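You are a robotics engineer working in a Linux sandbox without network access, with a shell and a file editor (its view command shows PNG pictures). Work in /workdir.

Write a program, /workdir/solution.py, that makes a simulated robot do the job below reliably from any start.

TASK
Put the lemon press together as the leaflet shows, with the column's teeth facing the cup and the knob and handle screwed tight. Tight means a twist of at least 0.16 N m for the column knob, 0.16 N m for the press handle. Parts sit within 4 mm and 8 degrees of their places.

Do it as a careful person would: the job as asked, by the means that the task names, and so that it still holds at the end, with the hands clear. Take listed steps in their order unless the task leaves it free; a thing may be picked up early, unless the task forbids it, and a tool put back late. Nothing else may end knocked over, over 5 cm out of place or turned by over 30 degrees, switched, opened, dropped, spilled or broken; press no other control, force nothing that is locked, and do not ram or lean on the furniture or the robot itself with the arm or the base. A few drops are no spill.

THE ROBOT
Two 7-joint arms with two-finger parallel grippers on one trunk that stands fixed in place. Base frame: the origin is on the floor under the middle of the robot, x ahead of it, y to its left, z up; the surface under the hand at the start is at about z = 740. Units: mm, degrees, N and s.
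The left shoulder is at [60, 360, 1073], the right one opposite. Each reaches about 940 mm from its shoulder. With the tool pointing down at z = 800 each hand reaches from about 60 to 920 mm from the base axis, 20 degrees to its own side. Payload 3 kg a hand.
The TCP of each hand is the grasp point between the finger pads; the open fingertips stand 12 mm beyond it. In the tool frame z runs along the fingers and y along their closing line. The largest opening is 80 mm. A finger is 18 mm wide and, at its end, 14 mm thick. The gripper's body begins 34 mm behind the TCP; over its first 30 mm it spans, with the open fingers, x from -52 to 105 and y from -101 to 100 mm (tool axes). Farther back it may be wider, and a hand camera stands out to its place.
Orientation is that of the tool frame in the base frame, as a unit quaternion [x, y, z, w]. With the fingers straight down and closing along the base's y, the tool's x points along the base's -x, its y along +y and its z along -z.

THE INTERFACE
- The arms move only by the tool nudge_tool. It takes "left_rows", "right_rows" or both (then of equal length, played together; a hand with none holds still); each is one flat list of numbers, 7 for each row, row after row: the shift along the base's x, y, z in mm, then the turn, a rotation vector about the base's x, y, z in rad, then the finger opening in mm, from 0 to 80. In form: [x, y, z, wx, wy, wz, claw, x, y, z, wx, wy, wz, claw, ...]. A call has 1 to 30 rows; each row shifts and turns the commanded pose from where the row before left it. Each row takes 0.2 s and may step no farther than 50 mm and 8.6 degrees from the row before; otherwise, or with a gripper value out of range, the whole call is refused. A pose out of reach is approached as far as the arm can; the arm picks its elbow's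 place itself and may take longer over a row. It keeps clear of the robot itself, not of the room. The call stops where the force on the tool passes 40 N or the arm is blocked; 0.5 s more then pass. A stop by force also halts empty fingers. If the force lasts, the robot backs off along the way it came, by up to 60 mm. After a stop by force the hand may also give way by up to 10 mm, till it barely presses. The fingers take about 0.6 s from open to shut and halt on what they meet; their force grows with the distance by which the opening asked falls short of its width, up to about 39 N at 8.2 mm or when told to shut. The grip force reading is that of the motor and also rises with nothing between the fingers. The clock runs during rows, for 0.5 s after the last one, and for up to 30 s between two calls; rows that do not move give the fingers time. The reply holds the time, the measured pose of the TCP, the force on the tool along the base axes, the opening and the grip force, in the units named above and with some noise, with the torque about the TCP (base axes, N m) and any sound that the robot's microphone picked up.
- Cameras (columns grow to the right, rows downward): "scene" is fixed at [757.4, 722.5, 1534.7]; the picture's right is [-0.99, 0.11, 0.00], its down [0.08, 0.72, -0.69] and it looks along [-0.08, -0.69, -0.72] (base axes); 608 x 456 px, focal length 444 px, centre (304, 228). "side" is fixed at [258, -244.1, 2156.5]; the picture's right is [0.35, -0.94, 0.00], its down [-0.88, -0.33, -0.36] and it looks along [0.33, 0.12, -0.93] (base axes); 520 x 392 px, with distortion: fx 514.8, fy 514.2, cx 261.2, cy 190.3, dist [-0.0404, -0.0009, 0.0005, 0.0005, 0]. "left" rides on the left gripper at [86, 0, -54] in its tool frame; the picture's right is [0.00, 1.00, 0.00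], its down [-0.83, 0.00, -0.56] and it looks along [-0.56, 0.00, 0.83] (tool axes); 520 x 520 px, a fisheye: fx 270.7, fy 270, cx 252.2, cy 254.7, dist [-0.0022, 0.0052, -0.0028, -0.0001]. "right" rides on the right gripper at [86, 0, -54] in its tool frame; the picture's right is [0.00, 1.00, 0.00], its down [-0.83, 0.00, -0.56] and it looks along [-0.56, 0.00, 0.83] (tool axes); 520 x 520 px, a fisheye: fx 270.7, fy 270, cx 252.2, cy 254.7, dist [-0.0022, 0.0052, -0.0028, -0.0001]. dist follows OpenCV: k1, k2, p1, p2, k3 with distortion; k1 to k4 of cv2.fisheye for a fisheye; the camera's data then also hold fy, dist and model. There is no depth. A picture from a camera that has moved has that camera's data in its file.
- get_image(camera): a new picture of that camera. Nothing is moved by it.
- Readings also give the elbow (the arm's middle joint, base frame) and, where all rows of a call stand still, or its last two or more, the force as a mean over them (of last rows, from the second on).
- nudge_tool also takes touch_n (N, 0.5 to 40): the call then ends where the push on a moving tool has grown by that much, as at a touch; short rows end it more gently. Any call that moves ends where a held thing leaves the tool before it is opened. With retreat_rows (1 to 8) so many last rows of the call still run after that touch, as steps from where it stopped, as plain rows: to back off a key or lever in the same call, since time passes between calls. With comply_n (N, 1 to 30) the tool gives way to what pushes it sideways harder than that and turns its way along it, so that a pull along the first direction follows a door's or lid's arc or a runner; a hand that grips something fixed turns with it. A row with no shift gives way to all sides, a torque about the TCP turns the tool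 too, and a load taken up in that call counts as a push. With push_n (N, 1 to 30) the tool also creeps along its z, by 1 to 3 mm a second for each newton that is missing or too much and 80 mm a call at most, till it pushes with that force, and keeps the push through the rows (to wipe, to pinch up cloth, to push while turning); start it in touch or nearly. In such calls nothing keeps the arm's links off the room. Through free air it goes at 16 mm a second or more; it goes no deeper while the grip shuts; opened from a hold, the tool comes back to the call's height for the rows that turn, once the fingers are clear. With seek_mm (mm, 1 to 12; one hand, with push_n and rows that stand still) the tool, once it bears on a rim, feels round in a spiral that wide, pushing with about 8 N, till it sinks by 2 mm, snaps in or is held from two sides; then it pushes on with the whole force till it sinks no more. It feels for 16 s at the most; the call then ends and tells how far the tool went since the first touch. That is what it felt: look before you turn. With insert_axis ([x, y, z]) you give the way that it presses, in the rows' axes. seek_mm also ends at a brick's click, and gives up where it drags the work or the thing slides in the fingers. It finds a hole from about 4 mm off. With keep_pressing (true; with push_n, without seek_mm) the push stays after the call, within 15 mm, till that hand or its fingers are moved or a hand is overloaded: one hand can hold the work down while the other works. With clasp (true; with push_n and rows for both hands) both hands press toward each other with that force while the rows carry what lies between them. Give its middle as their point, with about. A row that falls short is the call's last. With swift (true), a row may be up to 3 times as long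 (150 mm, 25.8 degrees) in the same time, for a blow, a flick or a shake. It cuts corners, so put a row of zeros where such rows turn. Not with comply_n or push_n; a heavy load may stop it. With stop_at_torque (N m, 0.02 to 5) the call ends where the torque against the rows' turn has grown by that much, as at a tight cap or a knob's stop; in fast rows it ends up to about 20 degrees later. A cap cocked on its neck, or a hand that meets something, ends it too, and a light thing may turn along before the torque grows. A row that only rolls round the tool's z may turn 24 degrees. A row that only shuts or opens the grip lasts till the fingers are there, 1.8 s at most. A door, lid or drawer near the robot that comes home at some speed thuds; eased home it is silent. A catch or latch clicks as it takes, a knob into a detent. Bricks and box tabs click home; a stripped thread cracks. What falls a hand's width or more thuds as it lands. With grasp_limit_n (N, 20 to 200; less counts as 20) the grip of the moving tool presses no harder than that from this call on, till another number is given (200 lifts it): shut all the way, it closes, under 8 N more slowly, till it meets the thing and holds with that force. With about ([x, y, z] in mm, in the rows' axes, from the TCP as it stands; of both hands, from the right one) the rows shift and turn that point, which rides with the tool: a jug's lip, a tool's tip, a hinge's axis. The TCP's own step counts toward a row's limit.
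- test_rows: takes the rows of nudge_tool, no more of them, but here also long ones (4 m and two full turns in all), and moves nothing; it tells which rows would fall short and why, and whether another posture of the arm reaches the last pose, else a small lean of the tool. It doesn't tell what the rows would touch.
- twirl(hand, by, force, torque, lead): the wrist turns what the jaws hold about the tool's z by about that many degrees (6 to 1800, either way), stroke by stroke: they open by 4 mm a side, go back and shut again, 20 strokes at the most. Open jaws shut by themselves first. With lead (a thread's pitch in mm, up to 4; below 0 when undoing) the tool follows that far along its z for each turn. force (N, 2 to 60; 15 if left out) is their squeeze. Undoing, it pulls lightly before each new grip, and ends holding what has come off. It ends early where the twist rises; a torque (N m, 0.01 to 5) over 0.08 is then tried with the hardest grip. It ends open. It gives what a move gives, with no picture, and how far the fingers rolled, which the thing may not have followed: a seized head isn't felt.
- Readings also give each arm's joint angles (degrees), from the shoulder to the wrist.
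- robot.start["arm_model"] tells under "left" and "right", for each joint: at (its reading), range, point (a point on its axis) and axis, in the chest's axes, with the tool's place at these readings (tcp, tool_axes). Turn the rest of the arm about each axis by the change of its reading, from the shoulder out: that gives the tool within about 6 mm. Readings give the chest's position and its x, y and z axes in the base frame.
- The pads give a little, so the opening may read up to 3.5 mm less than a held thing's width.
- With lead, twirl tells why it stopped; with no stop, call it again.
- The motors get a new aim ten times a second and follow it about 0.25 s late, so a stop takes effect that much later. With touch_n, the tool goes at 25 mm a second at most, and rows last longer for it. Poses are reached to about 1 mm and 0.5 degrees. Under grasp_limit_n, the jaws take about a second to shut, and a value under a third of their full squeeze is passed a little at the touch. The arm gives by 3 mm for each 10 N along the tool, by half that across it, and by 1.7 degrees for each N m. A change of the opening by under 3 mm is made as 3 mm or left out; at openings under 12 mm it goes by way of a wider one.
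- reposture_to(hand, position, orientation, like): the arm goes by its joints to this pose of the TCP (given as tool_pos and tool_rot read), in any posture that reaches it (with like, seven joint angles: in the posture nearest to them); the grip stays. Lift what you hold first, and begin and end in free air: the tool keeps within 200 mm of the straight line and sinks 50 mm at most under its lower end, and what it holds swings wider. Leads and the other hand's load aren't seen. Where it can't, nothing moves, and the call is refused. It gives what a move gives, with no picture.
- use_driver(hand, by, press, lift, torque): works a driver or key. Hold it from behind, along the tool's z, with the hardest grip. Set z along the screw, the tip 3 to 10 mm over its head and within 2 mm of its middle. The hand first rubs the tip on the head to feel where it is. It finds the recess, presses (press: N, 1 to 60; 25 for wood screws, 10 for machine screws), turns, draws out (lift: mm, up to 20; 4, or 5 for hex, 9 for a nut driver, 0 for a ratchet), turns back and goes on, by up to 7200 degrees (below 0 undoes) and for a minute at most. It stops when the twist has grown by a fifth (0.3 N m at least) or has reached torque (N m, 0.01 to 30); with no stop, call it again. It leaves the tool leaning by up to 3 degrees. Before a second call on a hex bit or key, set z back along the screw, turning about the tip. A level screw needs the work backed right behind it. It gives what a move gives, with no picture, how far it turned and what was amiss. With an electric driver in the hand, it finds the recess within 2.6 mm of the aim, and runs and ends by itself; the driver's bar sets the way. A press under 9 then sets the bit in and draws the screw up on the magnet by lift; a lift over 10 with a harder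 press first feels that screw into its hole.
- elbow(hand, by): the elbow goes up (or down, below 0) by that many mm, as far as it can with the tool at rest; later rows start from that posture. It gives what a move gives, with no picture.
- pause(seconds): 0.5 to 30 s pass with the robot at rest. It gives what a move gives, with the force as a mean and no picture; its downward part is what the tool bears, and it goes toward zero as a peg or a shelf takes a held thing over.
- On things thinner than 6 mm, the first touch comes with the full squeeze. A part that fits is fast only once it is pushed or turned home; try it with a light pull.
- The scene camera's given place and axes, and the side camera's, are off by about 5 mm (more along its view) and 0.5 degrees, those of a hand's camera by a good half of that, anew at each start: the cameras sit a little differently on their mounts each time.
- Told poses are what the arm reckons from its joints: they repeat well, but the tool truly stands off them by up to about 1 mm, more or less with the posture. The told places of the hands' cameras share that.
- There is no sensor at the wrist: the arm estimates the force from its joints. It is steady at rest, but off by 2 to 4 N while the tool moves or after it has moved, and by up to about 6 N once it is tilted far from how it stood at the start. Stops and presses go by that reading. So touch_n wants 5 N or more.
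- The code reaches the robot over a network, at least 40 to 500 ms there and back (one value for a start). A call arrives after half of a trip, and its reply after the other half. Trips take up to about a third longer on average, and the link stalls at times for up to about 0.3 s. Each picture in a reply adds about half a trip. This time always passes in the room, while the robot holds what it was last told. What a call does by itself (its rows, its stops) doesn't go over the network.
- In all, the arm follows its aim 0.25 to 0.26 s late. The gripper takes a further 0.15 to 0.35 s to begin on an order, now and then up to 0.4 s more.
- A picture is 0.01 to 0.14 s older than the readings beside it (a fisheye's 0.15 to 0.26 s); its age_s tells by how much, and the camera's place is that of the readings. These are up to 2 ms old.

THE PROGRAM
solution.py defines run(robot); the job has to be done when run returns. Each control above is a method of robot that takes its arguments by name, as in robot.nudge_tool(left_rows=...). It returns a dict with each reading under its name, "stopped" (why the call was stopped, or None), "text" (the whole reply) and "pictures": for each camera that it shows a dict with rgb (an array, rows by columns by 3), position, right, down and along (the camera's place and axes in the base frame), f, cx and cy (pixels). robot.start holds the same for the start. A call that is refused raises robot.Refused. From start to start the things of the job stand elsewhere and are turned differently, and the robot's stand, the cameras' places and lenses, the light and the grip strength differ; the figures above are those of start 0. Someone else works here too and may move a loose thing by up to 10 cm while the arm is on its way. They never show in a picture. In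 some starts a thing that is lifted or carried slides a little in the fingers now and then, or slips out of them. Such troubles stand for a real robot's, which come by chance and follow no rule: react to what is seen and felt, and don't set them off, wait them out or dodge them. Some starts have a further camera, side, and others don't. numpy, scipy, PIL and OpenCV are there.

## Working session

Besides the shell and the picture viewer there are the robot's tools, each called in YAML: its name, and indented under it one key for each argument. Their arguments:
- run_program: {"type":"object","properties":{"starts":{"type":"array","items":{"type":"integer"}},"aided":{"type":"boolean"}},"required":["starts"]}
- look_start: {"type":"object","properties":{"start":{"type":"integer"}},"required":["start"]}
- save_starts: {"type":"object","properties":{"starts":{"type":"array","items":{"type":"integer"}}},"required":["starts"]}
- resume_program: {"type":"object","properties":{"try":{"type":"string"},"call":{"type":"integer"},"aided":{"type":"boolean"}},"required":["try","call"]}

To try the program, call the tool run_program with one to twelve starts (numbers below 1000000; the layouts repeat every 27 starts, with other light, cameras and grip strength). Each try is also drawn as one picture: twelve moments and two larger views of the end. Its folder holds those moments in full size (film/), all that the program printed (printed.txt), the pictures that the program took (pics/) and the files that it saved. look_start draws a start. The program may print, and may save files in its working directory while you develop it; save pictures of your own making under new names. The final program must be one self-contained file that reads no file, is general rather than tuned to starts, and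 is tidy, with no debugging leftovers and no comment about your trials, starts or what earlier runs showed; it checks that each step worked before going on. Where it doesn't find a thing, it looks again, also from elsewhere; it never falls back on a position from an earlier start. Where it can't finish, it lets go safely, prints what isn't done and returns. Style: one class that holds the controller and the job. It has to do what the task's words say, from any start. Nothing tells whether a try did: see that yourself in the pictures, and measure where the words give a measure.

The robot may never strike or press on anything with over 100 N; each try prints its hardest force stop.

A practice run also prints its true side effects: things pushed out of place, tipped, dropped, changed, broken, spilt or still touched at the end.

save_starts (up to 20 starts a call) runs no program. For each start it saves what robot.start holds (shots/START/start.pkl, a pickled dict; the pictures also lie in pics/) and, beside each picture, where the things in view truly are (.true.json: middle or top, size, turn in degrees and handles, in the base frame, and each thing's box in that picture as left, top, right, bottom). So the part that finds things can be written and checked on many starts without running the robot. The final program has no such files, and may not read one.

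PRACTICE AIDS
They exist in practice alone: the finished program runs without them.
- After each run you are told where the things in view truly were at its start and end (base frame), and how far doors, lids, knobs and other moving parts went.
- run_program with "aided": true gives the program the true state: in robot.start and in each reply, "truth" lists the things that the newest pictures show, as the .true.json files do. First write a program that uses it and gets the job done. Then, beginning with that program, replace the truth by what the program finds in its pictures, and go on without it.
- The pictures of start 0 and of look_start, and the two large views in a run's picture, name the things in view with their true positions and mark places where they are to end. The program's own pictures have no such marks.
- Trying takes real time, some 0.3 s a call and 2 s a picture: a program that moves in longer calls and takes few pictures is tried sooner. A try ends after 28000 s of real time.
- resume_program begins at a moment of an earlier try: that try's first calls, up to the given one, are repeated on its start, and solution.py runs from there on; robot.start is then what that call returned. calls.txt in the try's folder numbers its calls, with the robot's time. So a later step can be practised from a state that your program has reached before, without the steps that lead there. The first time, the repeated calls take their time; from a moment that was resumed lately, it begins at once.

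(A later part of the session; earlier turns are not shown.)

run_program:
  starts: [0,1,2,3,4,5,6,7,8,9,10,11]
  aided: true

```text
start 0: the program ran to its end; ended at 12 s after 12 calls; force stops 0; side effects: none; picture: runs/015_start0/film.png
truly, at the start (base frame, mm): press foot middle [658.0, -35.0, 776.0], turned 79.0 degrees; juice cup middle [717.0, 247.0, 766.0], turned 120.0 degrees; toothed column middle [921.0, 132.0, 847.0], turned -25.0 degrees; ring arm middle [665.0, 130.0, 753.0], turned 74.0 degrees; juice funnel middle [686.0, -394.0, 764.0], turned -154.0 degrees; strainer cone middle [815.0, -142.0, 758.0], turned 98.0 degrees; return spring middle [756.0, 394.0, 758.0], turned 61.0 degrees; press head middle [686.0, -234.0, 763.0], turned 161.0 degrees; column knob middle [788.0, 52.0, 750.0], turned 87.0 degrees; press handle middle [889.0, 64.0, 833.0], turned -115.0 degrees; press leaflet middle [976.0, -304.0, 873.0], turned -88.0 degrees
truly, at the end (base frame, mm): press foot middle [658.0, -35.0, 776.0], turned 79.0 degrees; juice cup middle [717.0, 247.0, 766.0], turned 120.0 degrees; toothed column middle [921.0, 132.0, 847.0], turned -25.0 degrees; ring arm middle [665.0, 130.0, 753.0], turned 74.0 degrees; juice funnel middle [686.0, -394.0, 764.0], turned -154.0 degrees; strainer cone middle [815.0, -142.0, 758.0], turned 98.0 degrees; return spring middle [756.0, 394.0, 758.0], turned 61.0 degrees; press head middle [686.0, -234.0, 763.0], turned 161.0 degrees; column knob middle [788.0, 52.0, 750.0], turned 87.0 degrees; press handle middle [889.0, 64.0, 833.0], turned -115.0 degrees
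[ 606.   313.4 1031.7] [ 626.1 -242.1 1057.2]

start 1: the program ran to its end; ended at 12 s after 12 calls; force stops 0; side effects: none; picture: runs/015_start1/film.png
truly, at the start (base frame, mm): press foot middle [770.0, 86.0, 776.0], turned -86.0 degrees; juice cup middle [716.0, 432.0, 766.0], turned 133.0 degrees; toothed column middle [840.0, 392.0, 847.0], turned -3.0 degrees; ring arm middle [659.0, 297.0, 753.0], turned -132.0 degrees; juice funnel middle [666.0, -376.0, 764.0], turned 150.0 degrees; strainer cone middle [720.0, -202.0, 758.0], turned -55.0 degrees; return spring middle [788.0, 228.0, 758.0], turned 22.0 degrees; press head middle [675.0, -59.0, 763.0], turned 72.0 degrees; column knob middle [568.0, -217.0, 750.0], turned -101.0 degrees; press handle middle [836.0, 317.0, 833.0], turned -93.0 degrees; drying block middle [838.0, 357.0, 764.0], turned -93.0 degrees
truly, at the end (base frame, mm): press foot middle [770.0, 86.0, 776.0], turned -86.0 degrees; juice cup middle [716.0, 432.0, 766.0], turned 133.0 degrees; toothed column middle [840.0, 392.0, 847.0], turned -3.0 degrees; ring arm middle [659.0, 297.0, 753.0], turned -132.0 degrees; juice funnel middle [666.0, -376.0, 764.0], turned 150.0 degrees; strainer cone middle [720.0, -202.0, 758.0], turned -55.0 degrees; return spring middle [788.0, 228.0, 758.0], turned 22.0 degrees; press head middle [675.0, -59.0, 763.0], turned 72.0 degrees; column knob middle [568.0, -217.0, 750.0], turned -101.0 degrees; press handle middle [836.0, 317.0, 833.0], turned -93.0 degrees; drying block middle [838.0, 357.0, 764.0], turned -93.0 degrees
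[ 624.3  298.6 1011.9] [ 488.7 -183.7 1063.5]

start 2: the program ran to its end; ended at 8 s after 12 calls; force stops 0; side effects: none; picture: runs/015_start2/film.png
truly, at the start (base frame, mm): press foot middle [696.0, 22.0, 776.0], turned 17.0 degrees; juice cup middle [720.0, 401.0, 766.0], turned 66.0 degrees; toothed column middle [782.0, 268.0, 847.0], turned 10.0 degrees; ring arm middle [631.0, 222.0, 753.0], turned 118.0 degrees; juice funnel middle [723.0, -384.0, 764.0], turned -80.0 degrees; strainer cone middle [773.0, -224.0, 758.0], turned -63.0 degrees; return spring middle [839.0, 93.0, 758.0], turned 30.0 degrees; press head middle [641.0, -209.0, 763.0], turned -97.0 degrees; column knob middle [652.0, -113.0, 750.0], turned -173.0 degrees; press handle middle [795.0, 194.0, 833.0], turned -80.0 degrees; drying block middle [788.0, 234.0, 764.0], turned -80.0 degrees
truly, at the end (base frame, mm): press foot middle [696.0, 22.0, 776.0], turned 17.0 degrees; juice cup middle [720.0, 401.0, 766.0], turned 66.0 degrees; toothed column middle [782.0, 268.0, 847.0], turned 10.0 degrees; ring arm middle [631.0, 222.0, 753.0], turned 118.0 degrees; juice funnel middle [723.0, -384.0, 764.0], turned -80.0 degrees; strainer cone middle [773.0, -224.0, 758.0], turned -63.0 degrees; return spring middle [839.0, 93.0, 758.0], turned 30.0 degrees; press head middle [641.0, -209.0, 763.0], turned -97.0 degrees; column knob middle [652.0, -113.0, 750.0], turned -173.0 degrees; press handle middle [795.0, 194.0, 833.0], turned -80.0 degrees; drying block middle [788.0, 234.0, 764.0], turned -80.0 degrees
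[ 536.4  283.3 1017.6] [ 492.  -210.3 1063.9]

start 3: the program ran to its end; ended at 10 s after 12 calls; force stops 0; side effects: none; picture: runs/015_start3/film.png
truly, at the start (base frame, mm): press foot middle [709.0, 59.0, 776.0], turned -106.0 degrees; juice cup middle [658.0, 459.0, 766.0], turned 132.0 degrees; toothed column middle [802.0, 340.0, 847.0], turned 22.0 degrees; ring arm middle [623.0, 293.0, 753.0], turned 25.0 degrees; juice funnel middle [719.0, -317.0, 764.0], turned -50.0 degrees; strainer cone middle [779.0, -137.0, 758.0], turned -138.0 degrees; return spring middle [826.0, 180.0, 758.0], turned -72.0 degrees; press head middle [656.0, -149.0, 763.0], turned 168.0 degrees; column knob middle [613.0, -265.0, 750.0], turned 5.0 degrees; press handle middle [830.0, 271.0, 833.0], turned -68.0 degrees; drying block middle [815.0, 308.0, 764.0], turned -68.0 degrees; press leaflet middle [966.0, -229.0, 873.0], turned -89.0 degrees
truly, at the end (base frame, mm): press foot middle [709.0, 59.0, 776.0], turned -106.0 degrees; juice cup middle [658.0, 459.0, 766.0], turned 132.0 degrees; toothed column middle [802.0, 340.0, 847.0], turned 22.0 degrees; ring arm middle [623.0, 293.0, 753.0], turned 25.0 degrees; juice funnel middle [719.0, -317.0, 764.0], turned -50.0 degrees; strainer cone middle [779.0, -137.0, 758.0], turned -138.0 degrees; return spring middle [826.0, 180.0, 758.0], turned -72.0 degrees; press head middle [656.0, -149.0, 763.0], turned 168.0 degrees; column knob middle [613.0, -265.0, 750.0], turned 5.0 degrees; press handle middle [830.0, 271.0, 833.0], turned -68.0 degrees; drying block middle [815.0, 308.0, 764.0], turned -68.0 degrees
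[ 600.9  251.  1046.9] [ 633.6 -227.1 1017.2]

start 4: the program ran to its end; ended at 12 s after 12 calls; force stops 0; side effects: none; picture: runs/015_start4/film.png
truly, at the start (base frame, mm): press foot middle [690.0, 76.0, 776.0], turned -27.0 degrees; juice cup middle [701.0, 474.0, 766.0], turned 77.0 degrees; toothed column middle [772.0, 346.0, 847.0], turned -12.0 degrees; ring arm middle [626.0, 312.0, 753.0], turned 92.0 degrees; juice funnel middle [678.0, -299.0, 764.0], turned 152.0 degrees; strainer cone middle [883.0, 117.0, 758.0], turned -36.0 degrees; return spring middle [866.0, 346.0, 758.0], turned 80.0 degrees; press head middle [745.0, -109.0, 763.0], turned 109.0 degrees; column knob middle [610.0, -147.0, 750.0], turned -120.0 degrees; press handle middle [756.0, 273.0, 833.0], turned -102.0 degrees; drying block middle [765.0, 312.0, 764.0], turned -102.0 degrees
truly, at the end (base frame, mm): press foot middle [690.0, 76.0, 776.0], turned -27.0 degrees; juice cup middle [701.0, 474.0, 766.0], turned 77.0 degrees; toothed column middle [772.0, 346.0, 847.0], turned -12.0 degrees; ring arm middle [626.0, 312.0, 753.0], turned 92.0 degrees; juice funnel middle [678.0, -299.0, 764.0], turned 152.0 degrees; strainer cone middle [883.0, 117.0, 758.0], turned -36.0 degrees; return spring middle [866.0, 346.0, 758.0], turned 80.0 degrees; press head middle [745.0, -109.0, 763.0], turned 109.0 degrees; column knob middle [610.0, -147.0, 750.0], turned -120.0 degrees; press handle middle [756.0, 273.0, 833.0], turned -102.0 degrees; drying block middle [765.0, 312.0, 764.0], turned -102.0 degrees; press leaflet middle [948.0, -263.0, 873.0], turned -89.0 degrees
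[ 604.2  275.3 1002.9] [ 517.7 -113.5 1037. ]

start 5: the program ran to its end; ended at 8 s after 12 calls; force stops 0; side effects: none; picture: runs/015_start5/film.png
truly, at the start (base frame, mm): press foot middle [715.0, -33.0, 776.0], turned -93.0 degrees; juice cup middle [716.0, 322.0, 766.0], turned 99.0 degrees; toothed column middle [882.0, 268.0, 847.0], turned 5.0 degrees; ring arm middle [673.0, 141.0, 753.0], turned -19.0 degrees; juice funnel middle [646.0, -416.0, 764.0], turned 24.0 degrees; strainer cone middle [808.0, -194.0, 758.0], turned 78.0 degrees; return spring middle [642.0, 315.0, 758.0], turned -139.0 degrees; press head middle [681.0, -275.0, 763.0], turned 99.0 degrees; column knob middle [828.0, -305.0, 750.0], turned -112.0 degrees; press handle middle [889.0, 193.0, 833.0], turned -85.0 degrees; drying block middle [886.0, 233.0, 764.0], turned -85.0 degrees
truly, at the end (base frame, mm): press foot middle [715.0, -33.0, 776.0], turned -93.0 degrees; juice cup middle [716.0, 322.0, 766.0], turned 99.0 degrees; toothed column middle [882.0, 268.0, 847.0], turned 5.0 degrees; ring arm middle [673.0, 141.0, 753.0], turned -19.0 degrees; juice funnel middle [646.0, -416.0, 764.0], turned 24.0 degrees; strainer cone middle [808.0, -194.0, 758.0], turned 78.0 degrees; return spring middle [642.0, 315.0, 758.0], turned -139.0 degrees; press head middle [681.0, -275.0, 763.0], turned 99.0 degrees; column knob middle [828.0, -305.0, 750.0], turned -112.0 degrees; press handle middle [889.0, 193.0, 833.0], turned -85.0 degrees; drying block middle [886.0, 233.0, 764.0], turned -85.0 degrees
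[ 592.3  179.8 1008.4] [ 546.8 -310.3 1004.1]

start 6: the program ran to its end; ended at 12 s after 12 calls; force stops 0; side effects: none; picture: runs/015_start6/film.png
truly, at the start (base frame, mm): press foot middle [702.0, -1.0, 776.0], turned -103.0 degrees; juice cup middle [616.0, 390.0, 766.0], turned -130.0 degrees; toothed column middle [882.0, 161.0, 847.0], turned 11.0 degrees; ring arm middle [695.0, 236.0, 753.0], turned -52.0 degrees; juice funnel middle [668.0, -392.0, 764.0], turned -58.0 degrees; strainer cone middle [767.0, -198.0, 758.0], turned -175.0 degrees; return spring middle [737.0, 383.0, 758.0], turned -85.0 degrees; press head middle [648.0, -174.0, 763.0], turned -89.0 degrees; column knob middle [814.0, -330.0, 750.0], turned 129.0 degrees; press handle middle [896.0, 87.0, 833.0], turned -79.0 degrees; drying block middle [889.0, 126.0, 764.0], turned -79.0 degrees; press leaflet middle [972.0, -294.0, 873.0], turned -88.0 degrees
truly, at the end (base frame, mm): press foot middle [702.0, -1.0, 776.0], turned -103.0 degrees; juice cup middle [616.0, 390.0, 766.0], turned -130.0 degrees; toothed column middle [882.0, 161.0, 847.0], turned 11.0 degrees; ring arm middle [695.0, 236.0, 753.0], turned -52.0 degrees; juice funnel middle [668.0, -392.0, 764.0], turned -58.0 degrees; strainer cone middle [767.0, -198.0, 758.0], turned -175.0 degrees; return spring middle [737.0, 383.0, 758.0], turned -85.0 degrees; press head middle [648.0, -174.0, 763.0], turned -89.0 degrees; column knob middle [814.0, -330.0, 750.0], turned 129.0 degrees; press handle middle [896.0, 87.0, 833.0], turned -79.0 degrees
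[ 645.4  217.5 1024.6] [ 631.6 -261.1 1075.9]

start 7: the program ran to its end; ended at 10 s after 12 calls; force stops 0; side effects: none; picture: runs/015_start7/film.png
truly, at the start (base frame, mm): press foot middle [725.0, 9.0, 776.0], turned -2.0 degrees; juice cup middle [933.0, 304.0, 766.0], turned 79.0 degrees; toothed column middle [827.0, 264.0, 847.0], turned -14.0 degrees; ring arm middle [659.0, 268.0, 753.0], turned -148.0 degrees; juice funnel middle [768.0, -383.0, 764.0], turned -84.0 degrees; strainer cone middle [798.0, -156.0, 758.0], turned -1.0 degrees; return spring middle [910.0, 98.0, 758.0], turned 107.0 degrees; press head middle [633.0, -165.0, 763.0], turned -171.0 degrees; column knob middle [826.0, -255.0, 750.0], turned -33.0 degrees; press handle middle [809.0, 191.0, 833.0], turned -104.0 degrees; drying block middle [819.0, 230.0, 764.0], turned -104.0 degrees; press leaflet middle [979.0, -291.0, 873.0], turned -90.0 degrees
truly, at the end (base frame, mm): press foot middle [725.0, 9.0, 776.0], turned -2.0 degrees; juice cup middle [933.0, 304.0, 766.0], turned 79.0 degrees; toothed column middle [827.0, 264.0, 847.0], turned -14.0 degrees; ring arm middle [659.0, 268.0, 753.0], turned -148.0 degrees; juice funnel middle [768.0, -383.0, 764.0], turned -84.0 degrees; strainer cone middle [798.0, -156.0, 758.0], turned -1.0 degrees; return spring middle [910.0, 98.0, 758.0], turned 107.0 degrees; press head middle [633.0, -165.0, 763.0], turned -171.0 degrees; column knob middle [826.0, -255.0, 750.0], turned -33.0 degrees; press handle middle [809.0, 191.0, 833.0], turned -104.0 degrees; drying block middle [819.0, 230.0, 764.0], turned -104.0 degrees
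[ 566.3  275.8 1107.7] [ 588.6 -344.5 1048.3]

start 8: the program ran to its end; ended at 13 s after 12 calls; force stops 0; side effects: none; picture: runs/015_start8/film.png
truly, at the start (base frame, mm): press foot middle [658.0, 16.0, 776.0], turned -144.0 degrees; juice cup middle [839.0, 419.0, 766.0], turned 62.0 degrees; toothed column middle [852.0, 272.0, 847.0], turned -20.0 degrees; ring arm middle [712.0, 236.0, 753.0], turned -3.0 degrees; juice funnel middle [679.0, -381.0, 764.0], turned 18.0 degrees; strainer cone middle [805.0, -176.0, 758.0], turned -150.0 degrees; return spring middle [822.0, 98.0, 758.0], turned 18.0 degrees; press head middle [648.0, -185.0, 763.0], turned -69.0 degrees; column knob middle [818.0, -377.0, 750.0], turned -87.0 degrees; press handle middle [827.0, 201.0, 833.0], turned -110.0 degrees; tap arm middle [630.0, 880.0, 750.0], turned -82.0 degrees; fountain lid middle [715.0, 780.0, 758.0], turned -90.0 degrees
truly, at the end (base frame, mm): press foot middle [658.0, 16.0, 776.0], turned -144.0 degrees; juice cup middle [839.0, 419.0, 766.0], turned 62.0 degrees; toothed column middle [852.0, 272.0, 847.0], turned -20.0 degrees; ring arm middle [712.0, 236.0, 753.0], turned -3.0 degrees; juice funnel middle [679.0, -381.0, 764.0], turned 18.0 degrees; strainer cone middle [805.0, -176.0, 758.0], turned -150.0 degrees; return spring middle [822.0, 98.0, 758.0], turned 18.0 degrees; press head middle [648.0, -185.0, 763.0], turned -69.0 degrees; column knob middle [818.0, -377.0, 750.0], turned -87.0 degrees; press handle middle [827.0, 201.0, 833.0], turned -110.0 degrees; drying block middle [840.0, 239.0, 764.0], turned -110.0 degrees
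[ 390.6  619.2 1014.4] [ 487.4 -239.6 1069.5]

start 9: the program ran to its end; ended at 13 s after 12 calls; force stops 0; side effects: none; picture: runs/015_start9/film.png
truly, at the start (base frame, mm): press foot middle [866.0, 55.0, 776.0], turned 108.0 degrees; juice cup middle [635.0, -15.0, 766.0], turned -6.0 degrees; toothed column middle [805.0, 267.0, 847.0], turned -6.0 degrees; ring arm middle [645.0, 204.0, 753.0], turned 74.0 degrees; juice funnel middle [802.0, -331.0, 764.0], turned -146.0 degrees; strainer cone middle [759.0, -133.0, 758.0], turned 69.0 degrees; return spring middle [661.0, 338.0, 758.0], turned 136.0 degrees; press head middle [629.0, -351.0, 763.0], turned -22.0 degrees; column knob middle [653.0, -112.0, 750.0], turned 107.0 degrees; press handle middle [797.0, 193.0, 833.0], turned -96.0 degrees; drying block middle [801.0, 232.0, 764.0], turned -96.0 degrees
truly, at the end (base frame, mm): press foot middle [866.0, 55.0, 776.0], turned 108.0 degrees; juice cup middle [635.0, -15.0, 766.0], turned -6.0 degrees; toothed column middle [805.0, 267.0, 847.0], turned -6.0 degrees; ring arm middle [645.0, 204.0, 753.0], turned 74.0 degrees; juice funnel middle [802.0, -331.0, 764.0], turned -146.0 degrees; strainer cone middle [759.0, -133.0, 758.0], turned 69.0 degrees; return spring middle [661.0, 338.0, 758.0], turned 136.0 degrees; press head middle [629.0, -351.0, 763.0], turned -22.0 degrees; column knob middle [653.0, -112.0, 750.0], turned 107.0 degrees; press handle middle [797.0, 193.0, 833.0], turned -96.0 degrees; drying block middle [801.0, 232.0, 764.0], turned -96.0 degrees
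[ 519.1  291.2 1100.6] [ 588.4 -198.  1050.1]

start 10: the program ran to its end; ended at 10 s after 12 calls; force stops 0; side effects: none; picture: runs/015_start10/film.png
truly, at the start (base frame, mm): press foot middle [916.0, 148.0, 776.0], turned 109.0 degrees; juice cup middle [678.0, 440.0, 766.0], turned 104.0 degrees; toothed column middle [803.0, 381.0, 847.0], turned -2.0 degrees; ring arm middle [653.0, 226.0, 753.0], turned -172.0 degrees; juice funnel middle [728.0, -156.0, 764.0], turned -3.0 degrees; strainer cone middle [785.0, -28.0, 758.0], turned 1.0 degrees; return spring middle [693.0, -18.0, 758.0], turned -140.0 degrees; press head middle [597.0, -55.0, 763.0], turned -177.0 degrees; column knob middle [698.0, -305.0, 750.0], turned 73.0 degrees; press handle middle [800.0, 306.0, 833.0], turned -92.0 degrees; drying block middle [802.0, 346.0, 764.0], turned -92.0 degrees
truly, at the end (base frame, mm): press foot middle [916.0, 148.0, 776.0], turned 109.0 degrees; juice cup middle [678.0, 440.0, 766.0], turned 104.0 degrees; toothed column middle [803.0, 381.0, 847.0], turned -2.0 degrees; ring arm middle [653.0, 226.0, 753.0], turned -172.0 degrees; juice funnel middle [728.0, -156.0, 764.0], turned -3.0 degrees; strainer cone middle [785.0, -28.0, 758.0], turned 1.0 degrees; return spring middle [693.0, -18.0, 758.0], turned -140.0 degrees; press head middle [597.0, -55.0, 763.0], turned -177.0 degrees; column knob middle [698.0, -305.0, 750.0], turned 73.0 degrees; press handle middle [800.0, 306.0, 833.0], turned -92.0 degrees; drying block middle [802.0, 346.0, 764.0], turned -92.0 degrees
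[ 503.5  268.1 1074. ] [ 503.5 -172.8 1008.3]

start 11: the program ran to its end; ended at 13 s after 12 calls; force stops 0; side effects: none; picture: runs/015_start11/film.png
truly, at the start (base frame, mm): press foot middle [774.0, -19.0, 776.0], turned -93.0 degrees; juice cup middle [725.0, 501.0, 766.0], turned 86.0 degrees; toothed column middle [776.0, 352.0, 847.0], turned 20.0 degrees; ring arm middle [637.0, 292.0, 753.0], turned 156.0 degrees; juice funnel middle [667.0, -337.0, 764.0], turned 154.0 degrees; strainer cone middle [903.0, 132.0, 758.0], turned 2.0 degrees; return spring middle [616.0, -52.0, 758.0], turned 63.0 degrees; press head middle [704.0, -179.0, 763.0], turned -159.0 degrees; column knob middle [818.0, -307.0, 750.0], turned 71.0 degrees; press handle middle [801.0, 282.0, 833.0], turned -70.0 degrees; drying block middle [788.0, 319.0, 764.0], turned -70.0 degrees
truly, at the end (base frame, mm): press foot middle [774.0, -19.0, 776.0], turned -93.0 degrees; juice cup middle [725.0, 501.0, 766.0], turned 86.0 degrees; toothed column middle [776.0, 352.0, 847.0], turned 20.0 degrees; ring arm middle [637.0, 292.0, 753.0], turned 156.0 degrees; juice funnel middle [667.0, -337.0, 764.0], turned 154.0 degrees; strainer cone middle [903.0, 132.0, 758.0], turned 2.0 degrees; return spring middle [616.0, -52.0, 758.0], turned 63.0 degrees; press head middle [704.0, -179.0, 763.0], turned -159.0 degrees; column knob middle [818.0, -307.0, 750.0], turned 71.0 degrees; press handle middle [801.0, 282.0, 833.0], turned -70.0 degrees; drying block middle [788.0, 319.0, 764.0], turned -70.0 degrees
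[ 600.   131.9 1034.7] [ 511.9 -275.1 1021.1]
```

```bash
cd /workdir; ls -la --time-style=full-iso runs/*/start.pkl runs/02*/007_right.pkl | awk '{print $7,$9}'
```

```text
17:01:00.609324854 runs/015_start0/start.pkl
17:01:00.749324848 runs/015_start1/start.pkl
17:01:20.411612262 runs/015_start10/start.pkl
17:01:12.548536001 runs/015_start11/start.pkl
17:00:59.301324913 runs/015_start2/start.pkl
17:00:59.525324903 runs/015_start3/start.pkl
17:01:09.569324452 runs/015_start4/start.pkl
17:01:11.414243024 runs/015_start5/start.pkl
17:01:13.561626576 runs/015_start6/start.pkl
17:01:24.369323787 runs/015_start7/start.pkl
17:01:23.576362038 runs/015_start8/start.pkl
17:01:21.913323897 runs/015_start9/start.pklls: cannot access 'runs/02*/007_right.pkl': No such file or directory
```

run_program:
  starts: [12,13,14,15,16,17,18,19]
  aided: true

```text
start 12: the program ran to its end; ended at 12 s after 12 calls; force stops 0; side effects: none; picture: runs/016_start12/film.png
truly, at the start (base frame, mm): press foot middle [701.0, 13.0, 776.0], turned 88.0 degrees; juice cup middle [893.0, 206.0, 766.0], turned 26.0 degrees; toothed column middle [771.0, 294.0, 847.0], turned 7.0 degrees; ring arm middle [637.0, 270.0, 753.0], turned -153.0 degrees; juice funnel middle [660.0, -370.0, 764.0], turned -3.0 degrees; strainer cone middle [791.0, -374.0, 758.0], turned 13.0 degrees; return spring middle [871.0, -9.0, 758.0], turned 169.0 degrees; press head middle [699.0, -216.0, 763.0], turned 78.0 degrees; column knob middle [725.0, -110.0, 750.0], turned 113.0 degrees; press handle middle [780.0, 220.0, 833.0], turned -83.0 degrees; drying block middle [776.0, 260.0, 764.0], turned -83.0 degrees; press leaflet middle [984.0, -280.0, 873.0], turned -90.0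 degrees
truly, at the end (base frame, mm): press foot middle [701.0, 13.0, 776.0], turned 88.0 degrees; juice cup middle [893.0, 206.0, 766.0], turned 26.0 degrees; toothed column middle [771.0, 294.0, 847.0], turned 7.0 degrees; ring arm middle [637.0, 270.0, 753.0], turned -153.0 degrees; juice funnel middle [660.0, -370.0, 764.0], turned -3.0 degrees; strainer cone middle [791.0, -374.0, 758.0], turned 13.0 degrees; return spring middle [871.0, -9.0, 758.0], turned 169.0 degrees; press head middle [699.0, -216.0, 763.0], turned 78.0 degrees; column knob middle [725.0, -110.0, 750.0], turned 113.0 degrees; press handle middle [780.0, 220.0, 833.0], turned -83.0 degrees; drying block middle [776.0, 260.0, 764.0], turned -83.0 degrees
[ 665.9  191.2 1060. ] [ 624.1 -258.1 1026.3]

start 13: the program ran to its end; ended at 9 s after 12 calls; force stops 0; side effects: none; picture: runs/016_start13/film.png
truly, at the start (base frame, mm): press foot middle [704.0, 13.0, 776.0], turned 98.0 degrees; juice cup middle [915.0, 216.0, 766.0], turned 153.0 degrees; toothed column middle [789.0, 272.0, 847.0], turned -8.0 degrees; ring arm middle [649.0, 204.0, 753.0], turned -18.0 degrees; juice funnel middle [657.0, -393.0, 764.0], turned -101.0 degrees; strainer cone middle [783.0, -132.0, 758.0], turned 9.0 degrees; return spring middle [731.0, 373.0, 758.0], turned -38.0 degrees; press head middle [657.0, -215.0, 763.0], turned 176.0 degrees; column knob middle [793.0, -287.0, 750.0], turned -90.0 degrees; press handle middle [778.0, 198.0, 833.0], turned -98.0 degrees; drying block middle [784.0, 237.0, 764.0], turned -98.0 degrees
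truly, at the end (base frame, mm): press foot middle [704.0, 13.0, 776.0], turned 98.0 degrees; juice cup middle [915.0, 216.0, 766.0], turned 153.0 degrees; toothed column middle [789.0, 272.0, 847.0], turned -8.0 degrees; ring arm middle [649.0, 204.0, 753.0], turned -18.0 degrees; juice funnel middle [657.0, -393.0, 764.0], turned -101.0 degrees; strainer cone middle [783.0, -132.0, 758.0], turned 9.0 degrees; return spring middle [731.0, 373.0, 758.0], turned -38.0 degrees; press head middle [657.0, -215.0, 763.0], turned 176.0 degrees; column knob middle [793.0, -287.0, 750.0], turned -90.0 degrees; press handle middle [778.0, 198.0, 833.0], turned -98.0 degrees; drying block middle [784.0, 237.0, 764.0], turned -98.0 degrees
[ 576.9  312.1 1017.7] [ 555.1 -302.4 1085.4]

start 14: the program ran to its end; ended at 15 s after 12 calls; force stops 0; side effects: none; picture: runs/016_start14/film.png
truly, at the start (base frame, mm): press foot middle [736.0, 68.0, 776.0], turned -90.0 degrees; juice cup middle [814.0, 487.0, 766.0], turned 170.0 degrees; toothed column middle [859.0, 368.0, 847.0], turned 35.0 degrees; ring arm middle [685.0, 313.0, 753.0], turned -82.0 degrees; juice funnel middle [688.0, -341.0, 764.0], turned -148.0 degrees; strainer cone middle [900.0, 184.0, 758.0], turned -177.0 degrees; return spring middle [755.0, 196.0, 758.0], turned 34.0 degrees; press head middle [693.0, -138.0, 763.0], turned 123.0 degrees; column knob middle [811.0, -267.0, 750.0], turned -94.0 degrees; press handle middle [903.0, 306.0, 833.0], turned -55.0 degrees; press leaflet middle [970.0, -158.0, 873.0], turned -90.0 degrees; drying block middle [879.0, 339.0, 764.0], turned -55.0 degrees
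truly, at the end (base frame, mm): press foot middle [736.0, 68.0, 776.0], turned -90.0 degrees; juice cup middle [814.0, 487.0, 766.0], turned 170.0 degrees; toothed column middle [859.0, 368.0, 847.0], turned 35.0 degrees; ring arm middle [685.0, 313.0, 753.0], turned -82.0 degrees; juice funnel middle [688.0, -341.0, 764.0], turned -148.0 degrees; strainer cone middle [900.0, 184.0, 758.0], turned -177.0 degrees; return spring middle [755.0, 196.0, 758.0], turned 34.0 degrees; press head middle [693.0, -138.0, 763.0], turned 123.0 degrees; column knob middle [811.0, -267.0, 750.0], turned -94.0 degrees; press handle middle [903.0, 306.0, 833.0], turned -55.0 degrees; drying block middle [879.0, 339.0, 764.0], turned -55.0 degrees
[ 586.7  308.8 1031.6] [ 646.  -204.2 1059.8]

start 15: the program ran to its end; ended at 16 s after 12 calls; force stops 0; side effects: none; picture: runs/016_start15/film.png
truly, at the start (base frame, mm): press foot middle [912.0, 135.0, 776.0], turned 94.0 degrees; juice cup middle [802.0, 472.0, 766.0], turned 58.0 degrees; toothed column middle [805.0, 365.0, 847.0], turned 0.0 degrees; ring arm middle [670.0, 281.0, 753.0], turned 101.0 degrees; juice funnel middle [641.0, -291.0, 764.0], turned 37.0 degrees; strainer cone middle [774.0, -235.0, 758.0], turned 13.0 degrees; return spring middle [652.0, 162.0, 758.0], turned -12.0 degrees; press head middle [716.0, -31.0, 763.0], turned -164.0 degrees; column knob middle [593.0, 116.0, 750.0], turned -21.0 degrees; press handle middle [805.0, 290.0, 833.0], turned -90.0 degrees; press leaflet middle [984.0, -180.0, 873.0], turned -90.0 degrees
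truly, at the end (base frame, mm): press foot middle [912.0, 135.0, 776.0], turned 94.0 degrees; juice cup middle [802.0, 472.0, 766.0], turned 58.0 degrees; toothed column middle [805.0, 365.0, 847.0], turned 0.0 degrees; ring arm middle [670.0, 281.0, 753.0], turned 101.0 degrees; juice funnel middle [641.0, -291.0, 764.0], turned 37.0 degrees; strainer cone middle [774.0, -235.0, 758.0], turned 13.0 degrees; return spring middle [652.0, 162.0, 758.0], turned -12.0 degrees; press head middle [716.0, -31.0, 763.0], turned -164.0 degrees; column knob middle [593.0, 116.0, 750.0], turned -21.0 degrees; press handle middle [805.0, 290.0, 833.0], turned -90.0 degrees; drying block middle [805.0, 330.0, 764.0], turned -90.0 degrees
[ 325.   685.6 1048.3] [ 683.2 -118.3 1069.1]

start 16: the program ran to its end; ended at 8 s after 12 calls; force stops 0; side effects: none; picture: runs/016_start16/film.png
truly, at the start (base frame, mm): press foot middle [733.0, -21.0, 776.0], turned -92.0 degrees; juice cup middle [827.0, 407.0, 766.0], turned 22.0 degrees; toothed column middle [909.0, 234.0, 847.0], turned -29.0 degrees; ring arm middle [710.0, 227.0, 753.0], turned 81.0 degrees; juice funnel middle [663.0, -433.0, 764.0], turned -25.0 degrees; strainer cone middle [796.0, -435.0, 758.0], turned 91.0 degrees; return spring middle [586.0, 338.0, 758.0], turned -70.0 degrees; press head middle [745.0, -246.0, 763.0], turned -17.0 degrees; column knob middle [661.0, -124.0, 750.0], turned -117.0 degrees; press handle middle [872.0, 168.0, 833.0], turned -119.0 degrees; press leaflet middle [959.0, -242.0, 873.0], turned -88.0 degrees; drying block middle [892.0, 204.0, 764.0], turned -119.0 degrees
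truly, at the end (base frame, mm): press foot middle [733.0, -21.0, 776.0], turned -92.0 degrees; juice cup middle [827.0, 407.0, 766.0], turned 22.0 degrees; toothed column middle [909.0, 234.0, 847.0], turned -29.0 degrees; ring arm middle [710.0, 227.0, 753.0], turned 81.0 degrees; juice funnel middle [663.0, -433.0, 764.0], turned -25.0 degrees; strainer cone middle [796.0, -435.0, 758.0], turned 91.0 degrees; return spring middle [586.0, 338.0, 758.0], turned -70.0 degrees; press head middle [745.0, -246.0, 763.0], turned -17.0 degrees; column knob middle [661.0, -124.0, 750.0], turned -117.0 degrees; press handle middle [872.0, 168.0, 833.0], turned -119.0 degrees; drying block middle [892.0, 204.0, 764.0], turned -119.0 degrees; press leaflet middle [959.0, -242.0, 873.0], turned -88.0 degrees
[ 654.   229.  1096.5] [ 624.3 -230.4 1027.1]

start 17: the program ran to its end; ended at 12 s after 12 calls; force stops 0; side effects: none; picture: runs/016_start17/film.png
truly, at the start (base frame, mm): press foot middle [720.0, 50.0, 776.0], turned -88.0 degrees; juice cup middle [646.0, 465.0, 766.0], turned -146.0 degrees; toothed column middle [789.0, 328.0, 847.0], turned -5.0 degrees; ring arm middle [652.0, 227.0, 753.0], turned -159.0 degrees; juice funnel middle [692.0, -388.0, 764.0], turned 70.0 degrees; strainer cone middle [782.0, -140.0, 758.0], turned 73.0 degrees; return spring middle [910.0, 203.0, 758.0], turned 68.0 degrees; press head middle [643.0, -112.0, 763.0], turned -25.0 degrees; column knob middle [683.0, -243.0, 750.0], turned -57.0 degrees; press handle middle [782.0, 253.0, 833.0], turned -95.0 degrees; drying block middle [786.0, 293.0, 764.0], turned -95.0 degrees
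truly, at the end (base frame, mm): press foot middle [720.0, 50.0, 776.0], turned -88.0 degrees; juice cup middle [646.0, 465.0, 766.0], turned -146.0 degrees; toothed column middle [789.0, 328.0, 847.0], turned -5.0 degrees; ring arm middle [652.0, 227.0, 753.0], turned -159.0 degrees; juice funnel middle [692.0, -388.0, 764.0], turned 70.0 degrees; strainer cone middle [782.0, -140.0, 758.0], turned 73.0 degrees; return spring middle [910.0, 203.0, 758.0], turned 68.0 degrees; press head middle [643.0, -112.0, 763.0], turned -25.0 degrees; column knob middle [683.0, -243.0, 750.0], turned -57.0 degrees; press handle middle [782.0, 253.0, 833.0], turned -95.0 degrees; drying block middle [786.0, 293.0, 764.0], turned -95.0 degrees
[ 532.8  248.8 1085.4] [ 588.6 -185.  1104.8]

start 18: the program ran to its end; ended at 12 s after 12 calls; force stops 0; side effects: none; picture: runs/016_start18/film.png
truly, at the start (base frame, mm): press foot middle [757.0, 133.0, 776.0], turned -62.0 degrees; juice cup middle [801.0, 505.0, 766.0], turned 54.0 degrees; toothed column middle [813.0, 366.0, 847.0], turned 0.0 degrees; ring arm middle [673.0, 356.0, 753.0], turned 96.0 degrees; juice funnel middle [642.0, -288.0, 764.0], turned 84.0 degrees; strainer cone middle [810.0, -73.0, 758.0], turned -22.0 degrees; return spring middle [920.0, 312.0, 758.0], turned 54.0 degrees; press head middle [671.0, -69.0, 763.0], turned 43.0 degrees; column knob middle [789.0, -358.0, 750.0], turned 92.0 degrees; press handle middle [813.0, 291.0, 833.0], turned -90.0 degrees; drying block middle [813.0, 331.0, 764.0], turned -90.0 degrees
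truly, at the end (base frame, mm): press foot middle [757.0, 133.0, 776.0], turned -62.0 degrees; juice cup middle [801.0, 505.0, 766.0], turned 54.0 degrees; toothed column middle [813.0, 366.0, 847.0], turned 0.0 degrees; ring arm middle [673.0, 356.0, 753.0], turned 96.0 degrees; juice funnel middle [642.0, -288.0, 764.0], turned 84.0 degrees; strainer cone middle [810.0, -73.0, 758.0], turned -22.0 degrees; return spring middle [920.0, 312.0, 758.0], turned 54.0 degrees; press head middle [671.0, -69.0, 763.0], turned 43.0 degrees; column knob middle [789.0, -358.0, 750.0], turned 92.0 degrees; press handle middle [813.0, 291.0, 833.0], turned -90.0 degrees; drying block middle [813.0, 331.0, 764.0], turned -90.0 degrees
[ 606.7  262.8 1059.7] [ 547.2 -151.  1073.6]

start 19: the program ran to its end; ended at 13 s after 12 calls; force stops 0; side effects: none; picture: runs/016_start19/film.png
truly, at the start (base frame, mm): press foot middle [706.0, 72.0, 776.0], turned 68.0 degrees; juice cup middle [717.0, 510.0, 766.0], turned 21.0 degrees; toothed column middle [775.0, 330.0, 847.0], turned -8.0 degrees; ring arm middle [635.0, 280.0, 753.0], turned -160.0 degrees; juice funnel middle [763.0, -333.0, 764.0], turned 7.0 degrees; strainer cone middle [894.0, 125.0, 758.0], turned 31.0 degrees; return spring middle [904.0, 280.0, 758.0], turned -49.0 degrees; press head middle [786.0, -112.0, 763.0], turned 86.0 degrees; column knob middle [609.0, -60.0, 750.0], turned 116.0 degrees; press handle middle [764.0, 255.0, 833.0], turned -98.0 degrees; press leaflet middle [984.0, -180.0, 873.0], turned -90.0 degrees
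truly, at the end (base frame, mm): press foot middle [706.0, 72.0, 776.0], turned 68.0 degrees; juice cup middle [717.0, 510.0, 766.0], turned 21.0 degrees; toothed column middle [775.0, 330.0, 847.0], turned -8.0 degrees; ring arm middle [635.0, 280.0, 753.0], turned -160.0 degrees; juice funnel middle [763.0, -333.0, 764.0], turned 7.0 degrees; strainer cone middle [894.0, 125.0, 758.0], turned 31.0 degrees; return spring middle [904.0, 280.0, 758.0], turned -49.0 degrees; press head middle [786.0, -112.0, 763.0], turned 86.0 degrees; column knob middle [609.0, -60.0, 750.0], turned 116.0 degrees; press handle middle [764.0, 255.0, 833.0], turned -98.0 degrees; drying block middle [770.0, 295.0, 764.0], turned -98.0 degrees
[ 342.1  671.  1037.4] [ 620.5 -179.8 1066.4]
```

run_program:
  starts: [20,21,22,23,24,25,26]
  aided: true

```text
start 20: the program ran to its end; ended at 12 s after 12 calls; force stops 0; side effects: none; picture: runs/017_start20/film.png
truly, at the start (base frame, mm): press foot middle [727.0, 48.0, 776.0], turned -91.0 degrees; juice cup middle [624.0, 420.0, 766.0], turned 75.0 degrees; toothed column middle [879.0, 243.0, 847.0], turned 7.0 degrees; ring arm middle [651.0, 212.0, 753.0], turned -34.0 degrees; juice funnel middle [704.0, -297.0, 764.0], turned 165.0 degrees; strainer cone middle [791.0, -170.0, 758.0], turned -99.0 degrees; return spring middle [781.0, 160.0, 758.0], turned 6.0 degrees; press head middle [679.0, -133.0, 763.0], turned -6.0 degrees; column knob middle [578.0, -94.0, 750.0], turned 86.0 degrees; press handle middle [888.0, 169.0, 833.0], turned -83.0 degrees; press leaflet middle [967.0, -230.0, 873.0], turned -90.0 degrees; drying block middle [884.0, 208.0, 764.0], turned -83.0 degrees
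truly, at the end (base frame, mm): press foot middle [727.0, 48.0, 776.0], turned -91.0 degrees; juice cup middle [624.0, 420.0, 766.0], turned 75.0 degrees; toothed column middle [879.0, 243.0, 847.0], turned 7.0 degrees; ring arm middle [651.0, 212.0, 753.0], turned -34.0 degrees; juice funnel middle [704.0, -297.0, 764.0], turned 165.0 degrees; strainer cone middle [791.0, -170.0, 758.0], turned -99.0 degrees; return spring middle [781.0, 160.0, 758.0], turned 6.0 degrees; press head middle [679.0, -133.0, 763.0], turned -6.0 degrees; column knob middle [578.0, -94.0, 750.0], turned 86.0 degrees; press handle middle [888.0, 169.0, 833.0], turned -83.0 degrees; drying block middle [884.0, 208.0, 764.0], turned -83.0 degrees
[ 601.6  329.6 1064.3] [ 607.8 -215.7 1028.2]

start 21: the program ran to its end; ended at 10 s after 12 calls; force stops 0; side effects: none; picture: runs/017_start21/film.png
truly, at the start (base frame, mm): press foot middle [665.0, -23.0, 776.0], turned 97.0 degrees; juice cup middle [625.0, 435.0, 766.0], turned 109.0 degrees; toothed column middle [790.0, 315.0, 847.0], turned 14.0 degrees; ring arm middle [625.0, 170.0, 753.0], turned 127.0 degrees; juice funnel middle [736.0, -497.0, 764.0], turned -39.0 degrees; strainer cone middle [838.0, 102.0, 758.0], turned -81.0 degrees; return spring middle [809.0, -68.0, 758.0], turned 139.0 degrees; press head middle [759.0, -236.0, 763.0], turned 138.0 degrees; column knob middle [634.0, -444.0, 750.0], turned 0.0 degrees; press handle middle [809.0, 242.0, 833.0], turned -76.0 degrees; drying block middle [799.0, 281.0, 764.0], turned -76.0 degrees
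truly, at the end (base frame, mm): press foot middle [665.0, -23.0, 776.0], turned 97.0 degrees; juice cup middle [625.0, 435.0, 766.0], turned 109.0 degrees; toothed column middle [790.0, 315.0, 847.0], turned 14.0 degrees; ring arm middle [625.0, 170.0, 753.0], turned 127.0 degrees; juice funnel middle [736.0, -497.0, 764.0], turned -39.0 degrees; strainer cone middle [838.0, 102.0, 758.0], turned -81.0 degrees; return spring middle [809.0, -68.0, 758.0], turned 139.0 degrees; press head middle [759.0, -236.0, 763.0], turned 138.0 degrees; column knob middle [634.0, -444.0, 750.0], turned 0.0 degrees; press handle middle [809.0, 242.0, 833.0], turned -76.0 degrees; drying block middle [799.0, 281.0, 764.0], turned -76.0 degrees
[ 556.2  150.5 1093.1] [ 527.5 -274.2 1009.4]

start 22: the program ran to its end; ended at 11 s after 12 calls; force stops 0; side effects: none; picture: runs/017_start22/film.png
truly, at the start (base frame, mm): press foot middle [696.0, 68.0, 776.0], turned -98.0 degrees; juice cup middle [919.0, 387.0, 766.0], turned -31.0 degrees; toothed column middle [809.0, 393.0, 847.0], turned -9.0 degrees; ring arm middle [645.0, 264.0, 753.0], turned 95.0 degrees; juice funnel middle [699.0, -330.0, 764.0], turned 141.0 degrees; strainer cone middle [820.0, -193.0, 758.0], turned 100.0 degrees; return spring middle [763.0, 198.0, 758.0], turned -127.0 degrees; press head middle [693.0, -113.0, 763.0], turned -86.0 degrees; column knob middle [629.0, -223.0, 750.0], turned 138.0 degrees; press handle middle [798.0, 319.0, 833.0], turned -99.0 degrees; drying block middle [804.0, 358.0, 764.0], turned -99.0 degrees; press leaflet middle [981.0, -203.0, 873.0], turned -91.0 degrees
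truly, at the end (base frame, mm): press foot middle [696.0, 68.0, 776.0], turned -98.0 degrees; juice cup middle [919.0, 387.0, 766.0], turned -31.0 degrees; toothed column middle [809.0, 393.0, 847.0], turned -9.0 degrees; ring arm middle [645.0, 264.0, 753.0], turned 95.0 degrees; juice funnel middle [699.0, -330.0, 764.0], turned 141.0 degrees; strainer cone middle [820.0, -193.0, 758.0], turned 100.0 degrees; return spring middle [763.0, 198.0, 758.0], turned -127.0 degrees; press head middle [693.0, -113.0, 763.0], turned -86.0 degrees; column knob middle [629.0, -223.0, 750.0], turned 138.0 degrees; press handle middle [798.0, 319.0, 833.0], turned -99.0 degrees; drying block middle [804.0, 358.0, 764.0], turned -99.0 degrees
[ 609.   249.  1098.3] [ 640.2 -180.7 1061.3]

start 23: the program ran to its end; ended at 13 s after 12 calls; force stops 0; side effects: none; picture: runs/017_start23/film.png
truly, at the start (base frame, mm): press foot middle [709.0, -20.0, 776.0], turned -86.0 degrees; juice cup middle [745.0, 462.0, 766.0], turned -81.0 degrees; toothed column middle [921.0, 232.0, 847.0], turned 19.0 degrees; ring arm middle [738.0, 191.0, 753.0], turned 34.0 degrees; juice funnel middle [642.0, -358.0, 764.0], turned 98.0 degrees; strainer cone middle [750.0, -184.0, 758.0], turned -18.0 degrees; return spring middle [829.0, 343.0, 758.0], turned -139.0 degrees; press head middle [616.0, -208.0, 763.0], turned -87.0 degrees; column knob middle [759.0, -301.0, 750.0], turned -161.0 degrees; press handle middle [945.0, 161.0, 833.0], turned -71.0 degrees
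truly, at the end (base frame, mm): press foot middle [709.0, -20.0, 776.0], turned -86.0 degrees; juice cup middle [745.0, 462.0, 766.0], turned -81.0 degrees; toothed column middle [921.0, 232.0, 847.0], turned 19.0 degrees; ring arm middle [738.0, 191.0, 753.0], turned 34.0 degrees; juice funnel middle [642.0, -358.0, 764.0], turned 98.0 degrees; strainer cone middle [750.0, -184.0, 758.0], turned -18.0 degrees; return spring middle [829.0, 343.0, 758.0], turned -139.0 degrees; press head middle [616.0, -208.0, 763.0], turned -87.0 degrees; column knob middle [759.0, -301.0, 750.0], turned -161.0 degrees; press handle middle [945.0, 161.0, 833.0], turned -71.0 degrees; press leaflet middle [918.0, -196.0, 873.0], turned -89.0 degrees
[ 575.6  207.2 1107.4] [ 502.2 -186.9 1033.6]

start 24: the program ran to its end; ended at 13 s after 12 calls; force stops 0; side effects: none; picture: runs/017_start24/film.png
truly, at the start (base frame, mm): press foot middle [754.0, 83.0, 776.0], turned -92.0 degrees; juice cup middle [618.0, 342.0, 766.0], turned -110.0 degrees; toothed column middle [929.0, 266.0, 847.0], turned 9.0 degrees; ring arm middle [803.0, 421.0, 753.0], turned 110.0 degrees; juice funnel middle [704.0, -313.0, 764.0], turned 25.0 degrees; strainer cone middle [635.0, 235.0, 758.0], turned 33.0 degrees; return spring middle [746.0, 280.0, 758.0], turned 42.0 degrees; press head middle [701.0, -132.0, 763.0], turned 96.0 degrees; column knob middle [722.0, -220.0, 750.0], turned -72.0 degrees; press handle middle [941.0, 192.0, 833.0], turned -81.0 degrees; press leaflet middle [924.0, -232.0, 873.0], turned -94.0 degrees
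truly, at the end (base frame, mm): press foot middle [754.0, 83.0, 776.0], turned -92.0 degrees; juice cup middle [618.0, 342.0, 766.0], turned -110.0 degrees; toothed column middle [929.0, 266.0, 847.0], turned 9.0 degrees; ring arm middle [803.0, 421.0, 753.0], turned 110.0 degrees; juice funnel middle [704.0, -313.0, 764.0], turned 25.0 degrees; strainer cone middle [635.0, 235.0, 758.0], turned 33.0 degrees; return spring middle [746.0, 280.0, 758.0], turned 42.0 degrees; press head middle [701.0, -132.0, 763.0], turned 96.0 degrees; column knob middle [722.0, -220.0, 750.0], turned -72.0 degrees; press handle middle [941.0, 192.0, 833.0], turned -81.0 degrees; press leaflet middle [924.0, -232.0, 873.0], turned -94.0 degrees
[ 494.1  281.8 1021.1] [ 564.2 -269.2 1068.1]

start 25: the program ran to its end; ended at 12 s after 12 calls; force stops 0; side effects: none; picture: runs/017_start25/film.png
truly, at the start (base frame, mm): press foot middle [756.0, 7.0, 776.0], turned -62.0 degrees; juice cup middle [575.0, 376.0, 766.0], turned -2.0 degrees; toothed column middle [778.0, 240.0, 847.0], turned -12.0 degrees; ring arm middle [619.0, 222.0, 753.0], turned 130.0 degrees; juice funnel middle [717.0, -430.0, 764.0], turned 32.0 degrees; strainer cone middle [780.0, -243.0, 758.0], turned -175.0 degrees; return spring middle [837.0, 361.0, 758.0], turned 80.0 degrees; press head middle [653.0, -200.0, 763.0], turned -106.0 degrees; column knob middle [817.0, -319.0, 750.0], turned 23.0 degrees; press handle middle [763.0, 167.0, 833.0], turned -102.0 degrees; drying block middle [771.0, 206.0, 764.0], turned -102.0 degrees
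truly, at the end (base frame, mm): press foot middle [756.0, 7.0, 776.0], turned -62.0 degrees; juice cup middle [575.0, 376.0, 766.0], turned -2.0 degrees; toothed column middle [778.0, 240.0, 847.0], turned -12.0 degrees; ring arm middle [619.0, 222.0, 753.0], turned 130.0 degrees; juice funnel middle [717.0, -430.0, 764.0], turned 32.0 degrees; strainer cone middle [780.0, -243.0, 758.0], turned -175.0 degrees; return spring middle [837.0, 361.0, 758.0], turned 80.0 degrees; press head middle [653.0, -200.0, 763.0], turned -106.0 degrees; column knob middle [817.0, -319.0, 750.0], turned 23.0 degrees; press handle middle [763.0, 167.0, 833.0], turned -102.0 degrees; drying block middle [771.0, 206.0, 764.0], turned -102.0 degrees
[ 515.8  246.3 1067.1] [ 473.3 -273.2 1084.5]

start 26: the program ran to its end; ended at 12 s after 12 calls; force stops 0; side effects: none; picture: runs/017_start26/film.png
truly, at the start (base frame, mm): press foot middle [745.0, 80.0, 776.0], turned -90.0 degrees; juice cup middle [685.0, 423.0, 766.0], turned 171.0 degrees; toothed column middle [843.0, 365.0, 847.0], turned -13.0 degrees; ring arm middle [648.0, 280.0, 753.0], turned 131.0 degrees; juice funnel middle [775.0, -360.0, 764.0], turned 47.0 degrees; strainer cone middle [809.0, -55.0, 758.0], turned 121.0 degrees; return spring middle [903.0, 193.0, 758.0], turned 26.0 degrees; press head middle [662.0, -156.0, 763.0], turned 179.0 degrees; column knob middle [651.0, -354.0, 750.0], turned -136.0 degrees; press handle middle [826.0, 292.0, 833.0], turned -103.0 degrees; drying block middle [835.0, 331.0, 764.0], turned -103.0 degrees
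truly, at the end (base frame, mm): press foot middle [745.0, 80.0, 776.0], turned -90.0 degrees; juice cup middle [685.0, 423.0, 766.0], turned 171.0 degrees; toothed column middle [843.0, 365.0, 847.0], turned -13.0 degrees; ring arm middle [648.0, 280.0, 753.0], turned 131.0 degrees; juice funnel middle [775.0, -360.0, 764.0], turned 47.0 degrees; strainer cone middle [809.0, -55.0, 758.0], turned 121.0 degrees; return spring middle [903.0, 193.0, 758.0], turned 26.0 degrees; press head middle [662.0, -156.0, 763.0], turned 179.0 degrees; column knob middle [651.0, -354.0, 750.0], turned -136.0 degrees; press handle middle [826.0, 292.0, 833.0], turned -103.0 degrees; drying block middle [835.0, 331.0, 764.0], turned -103.0 degrees
[ 642.9  217.6 1088.7] [ 477.2 -253.3 1098.5]
```

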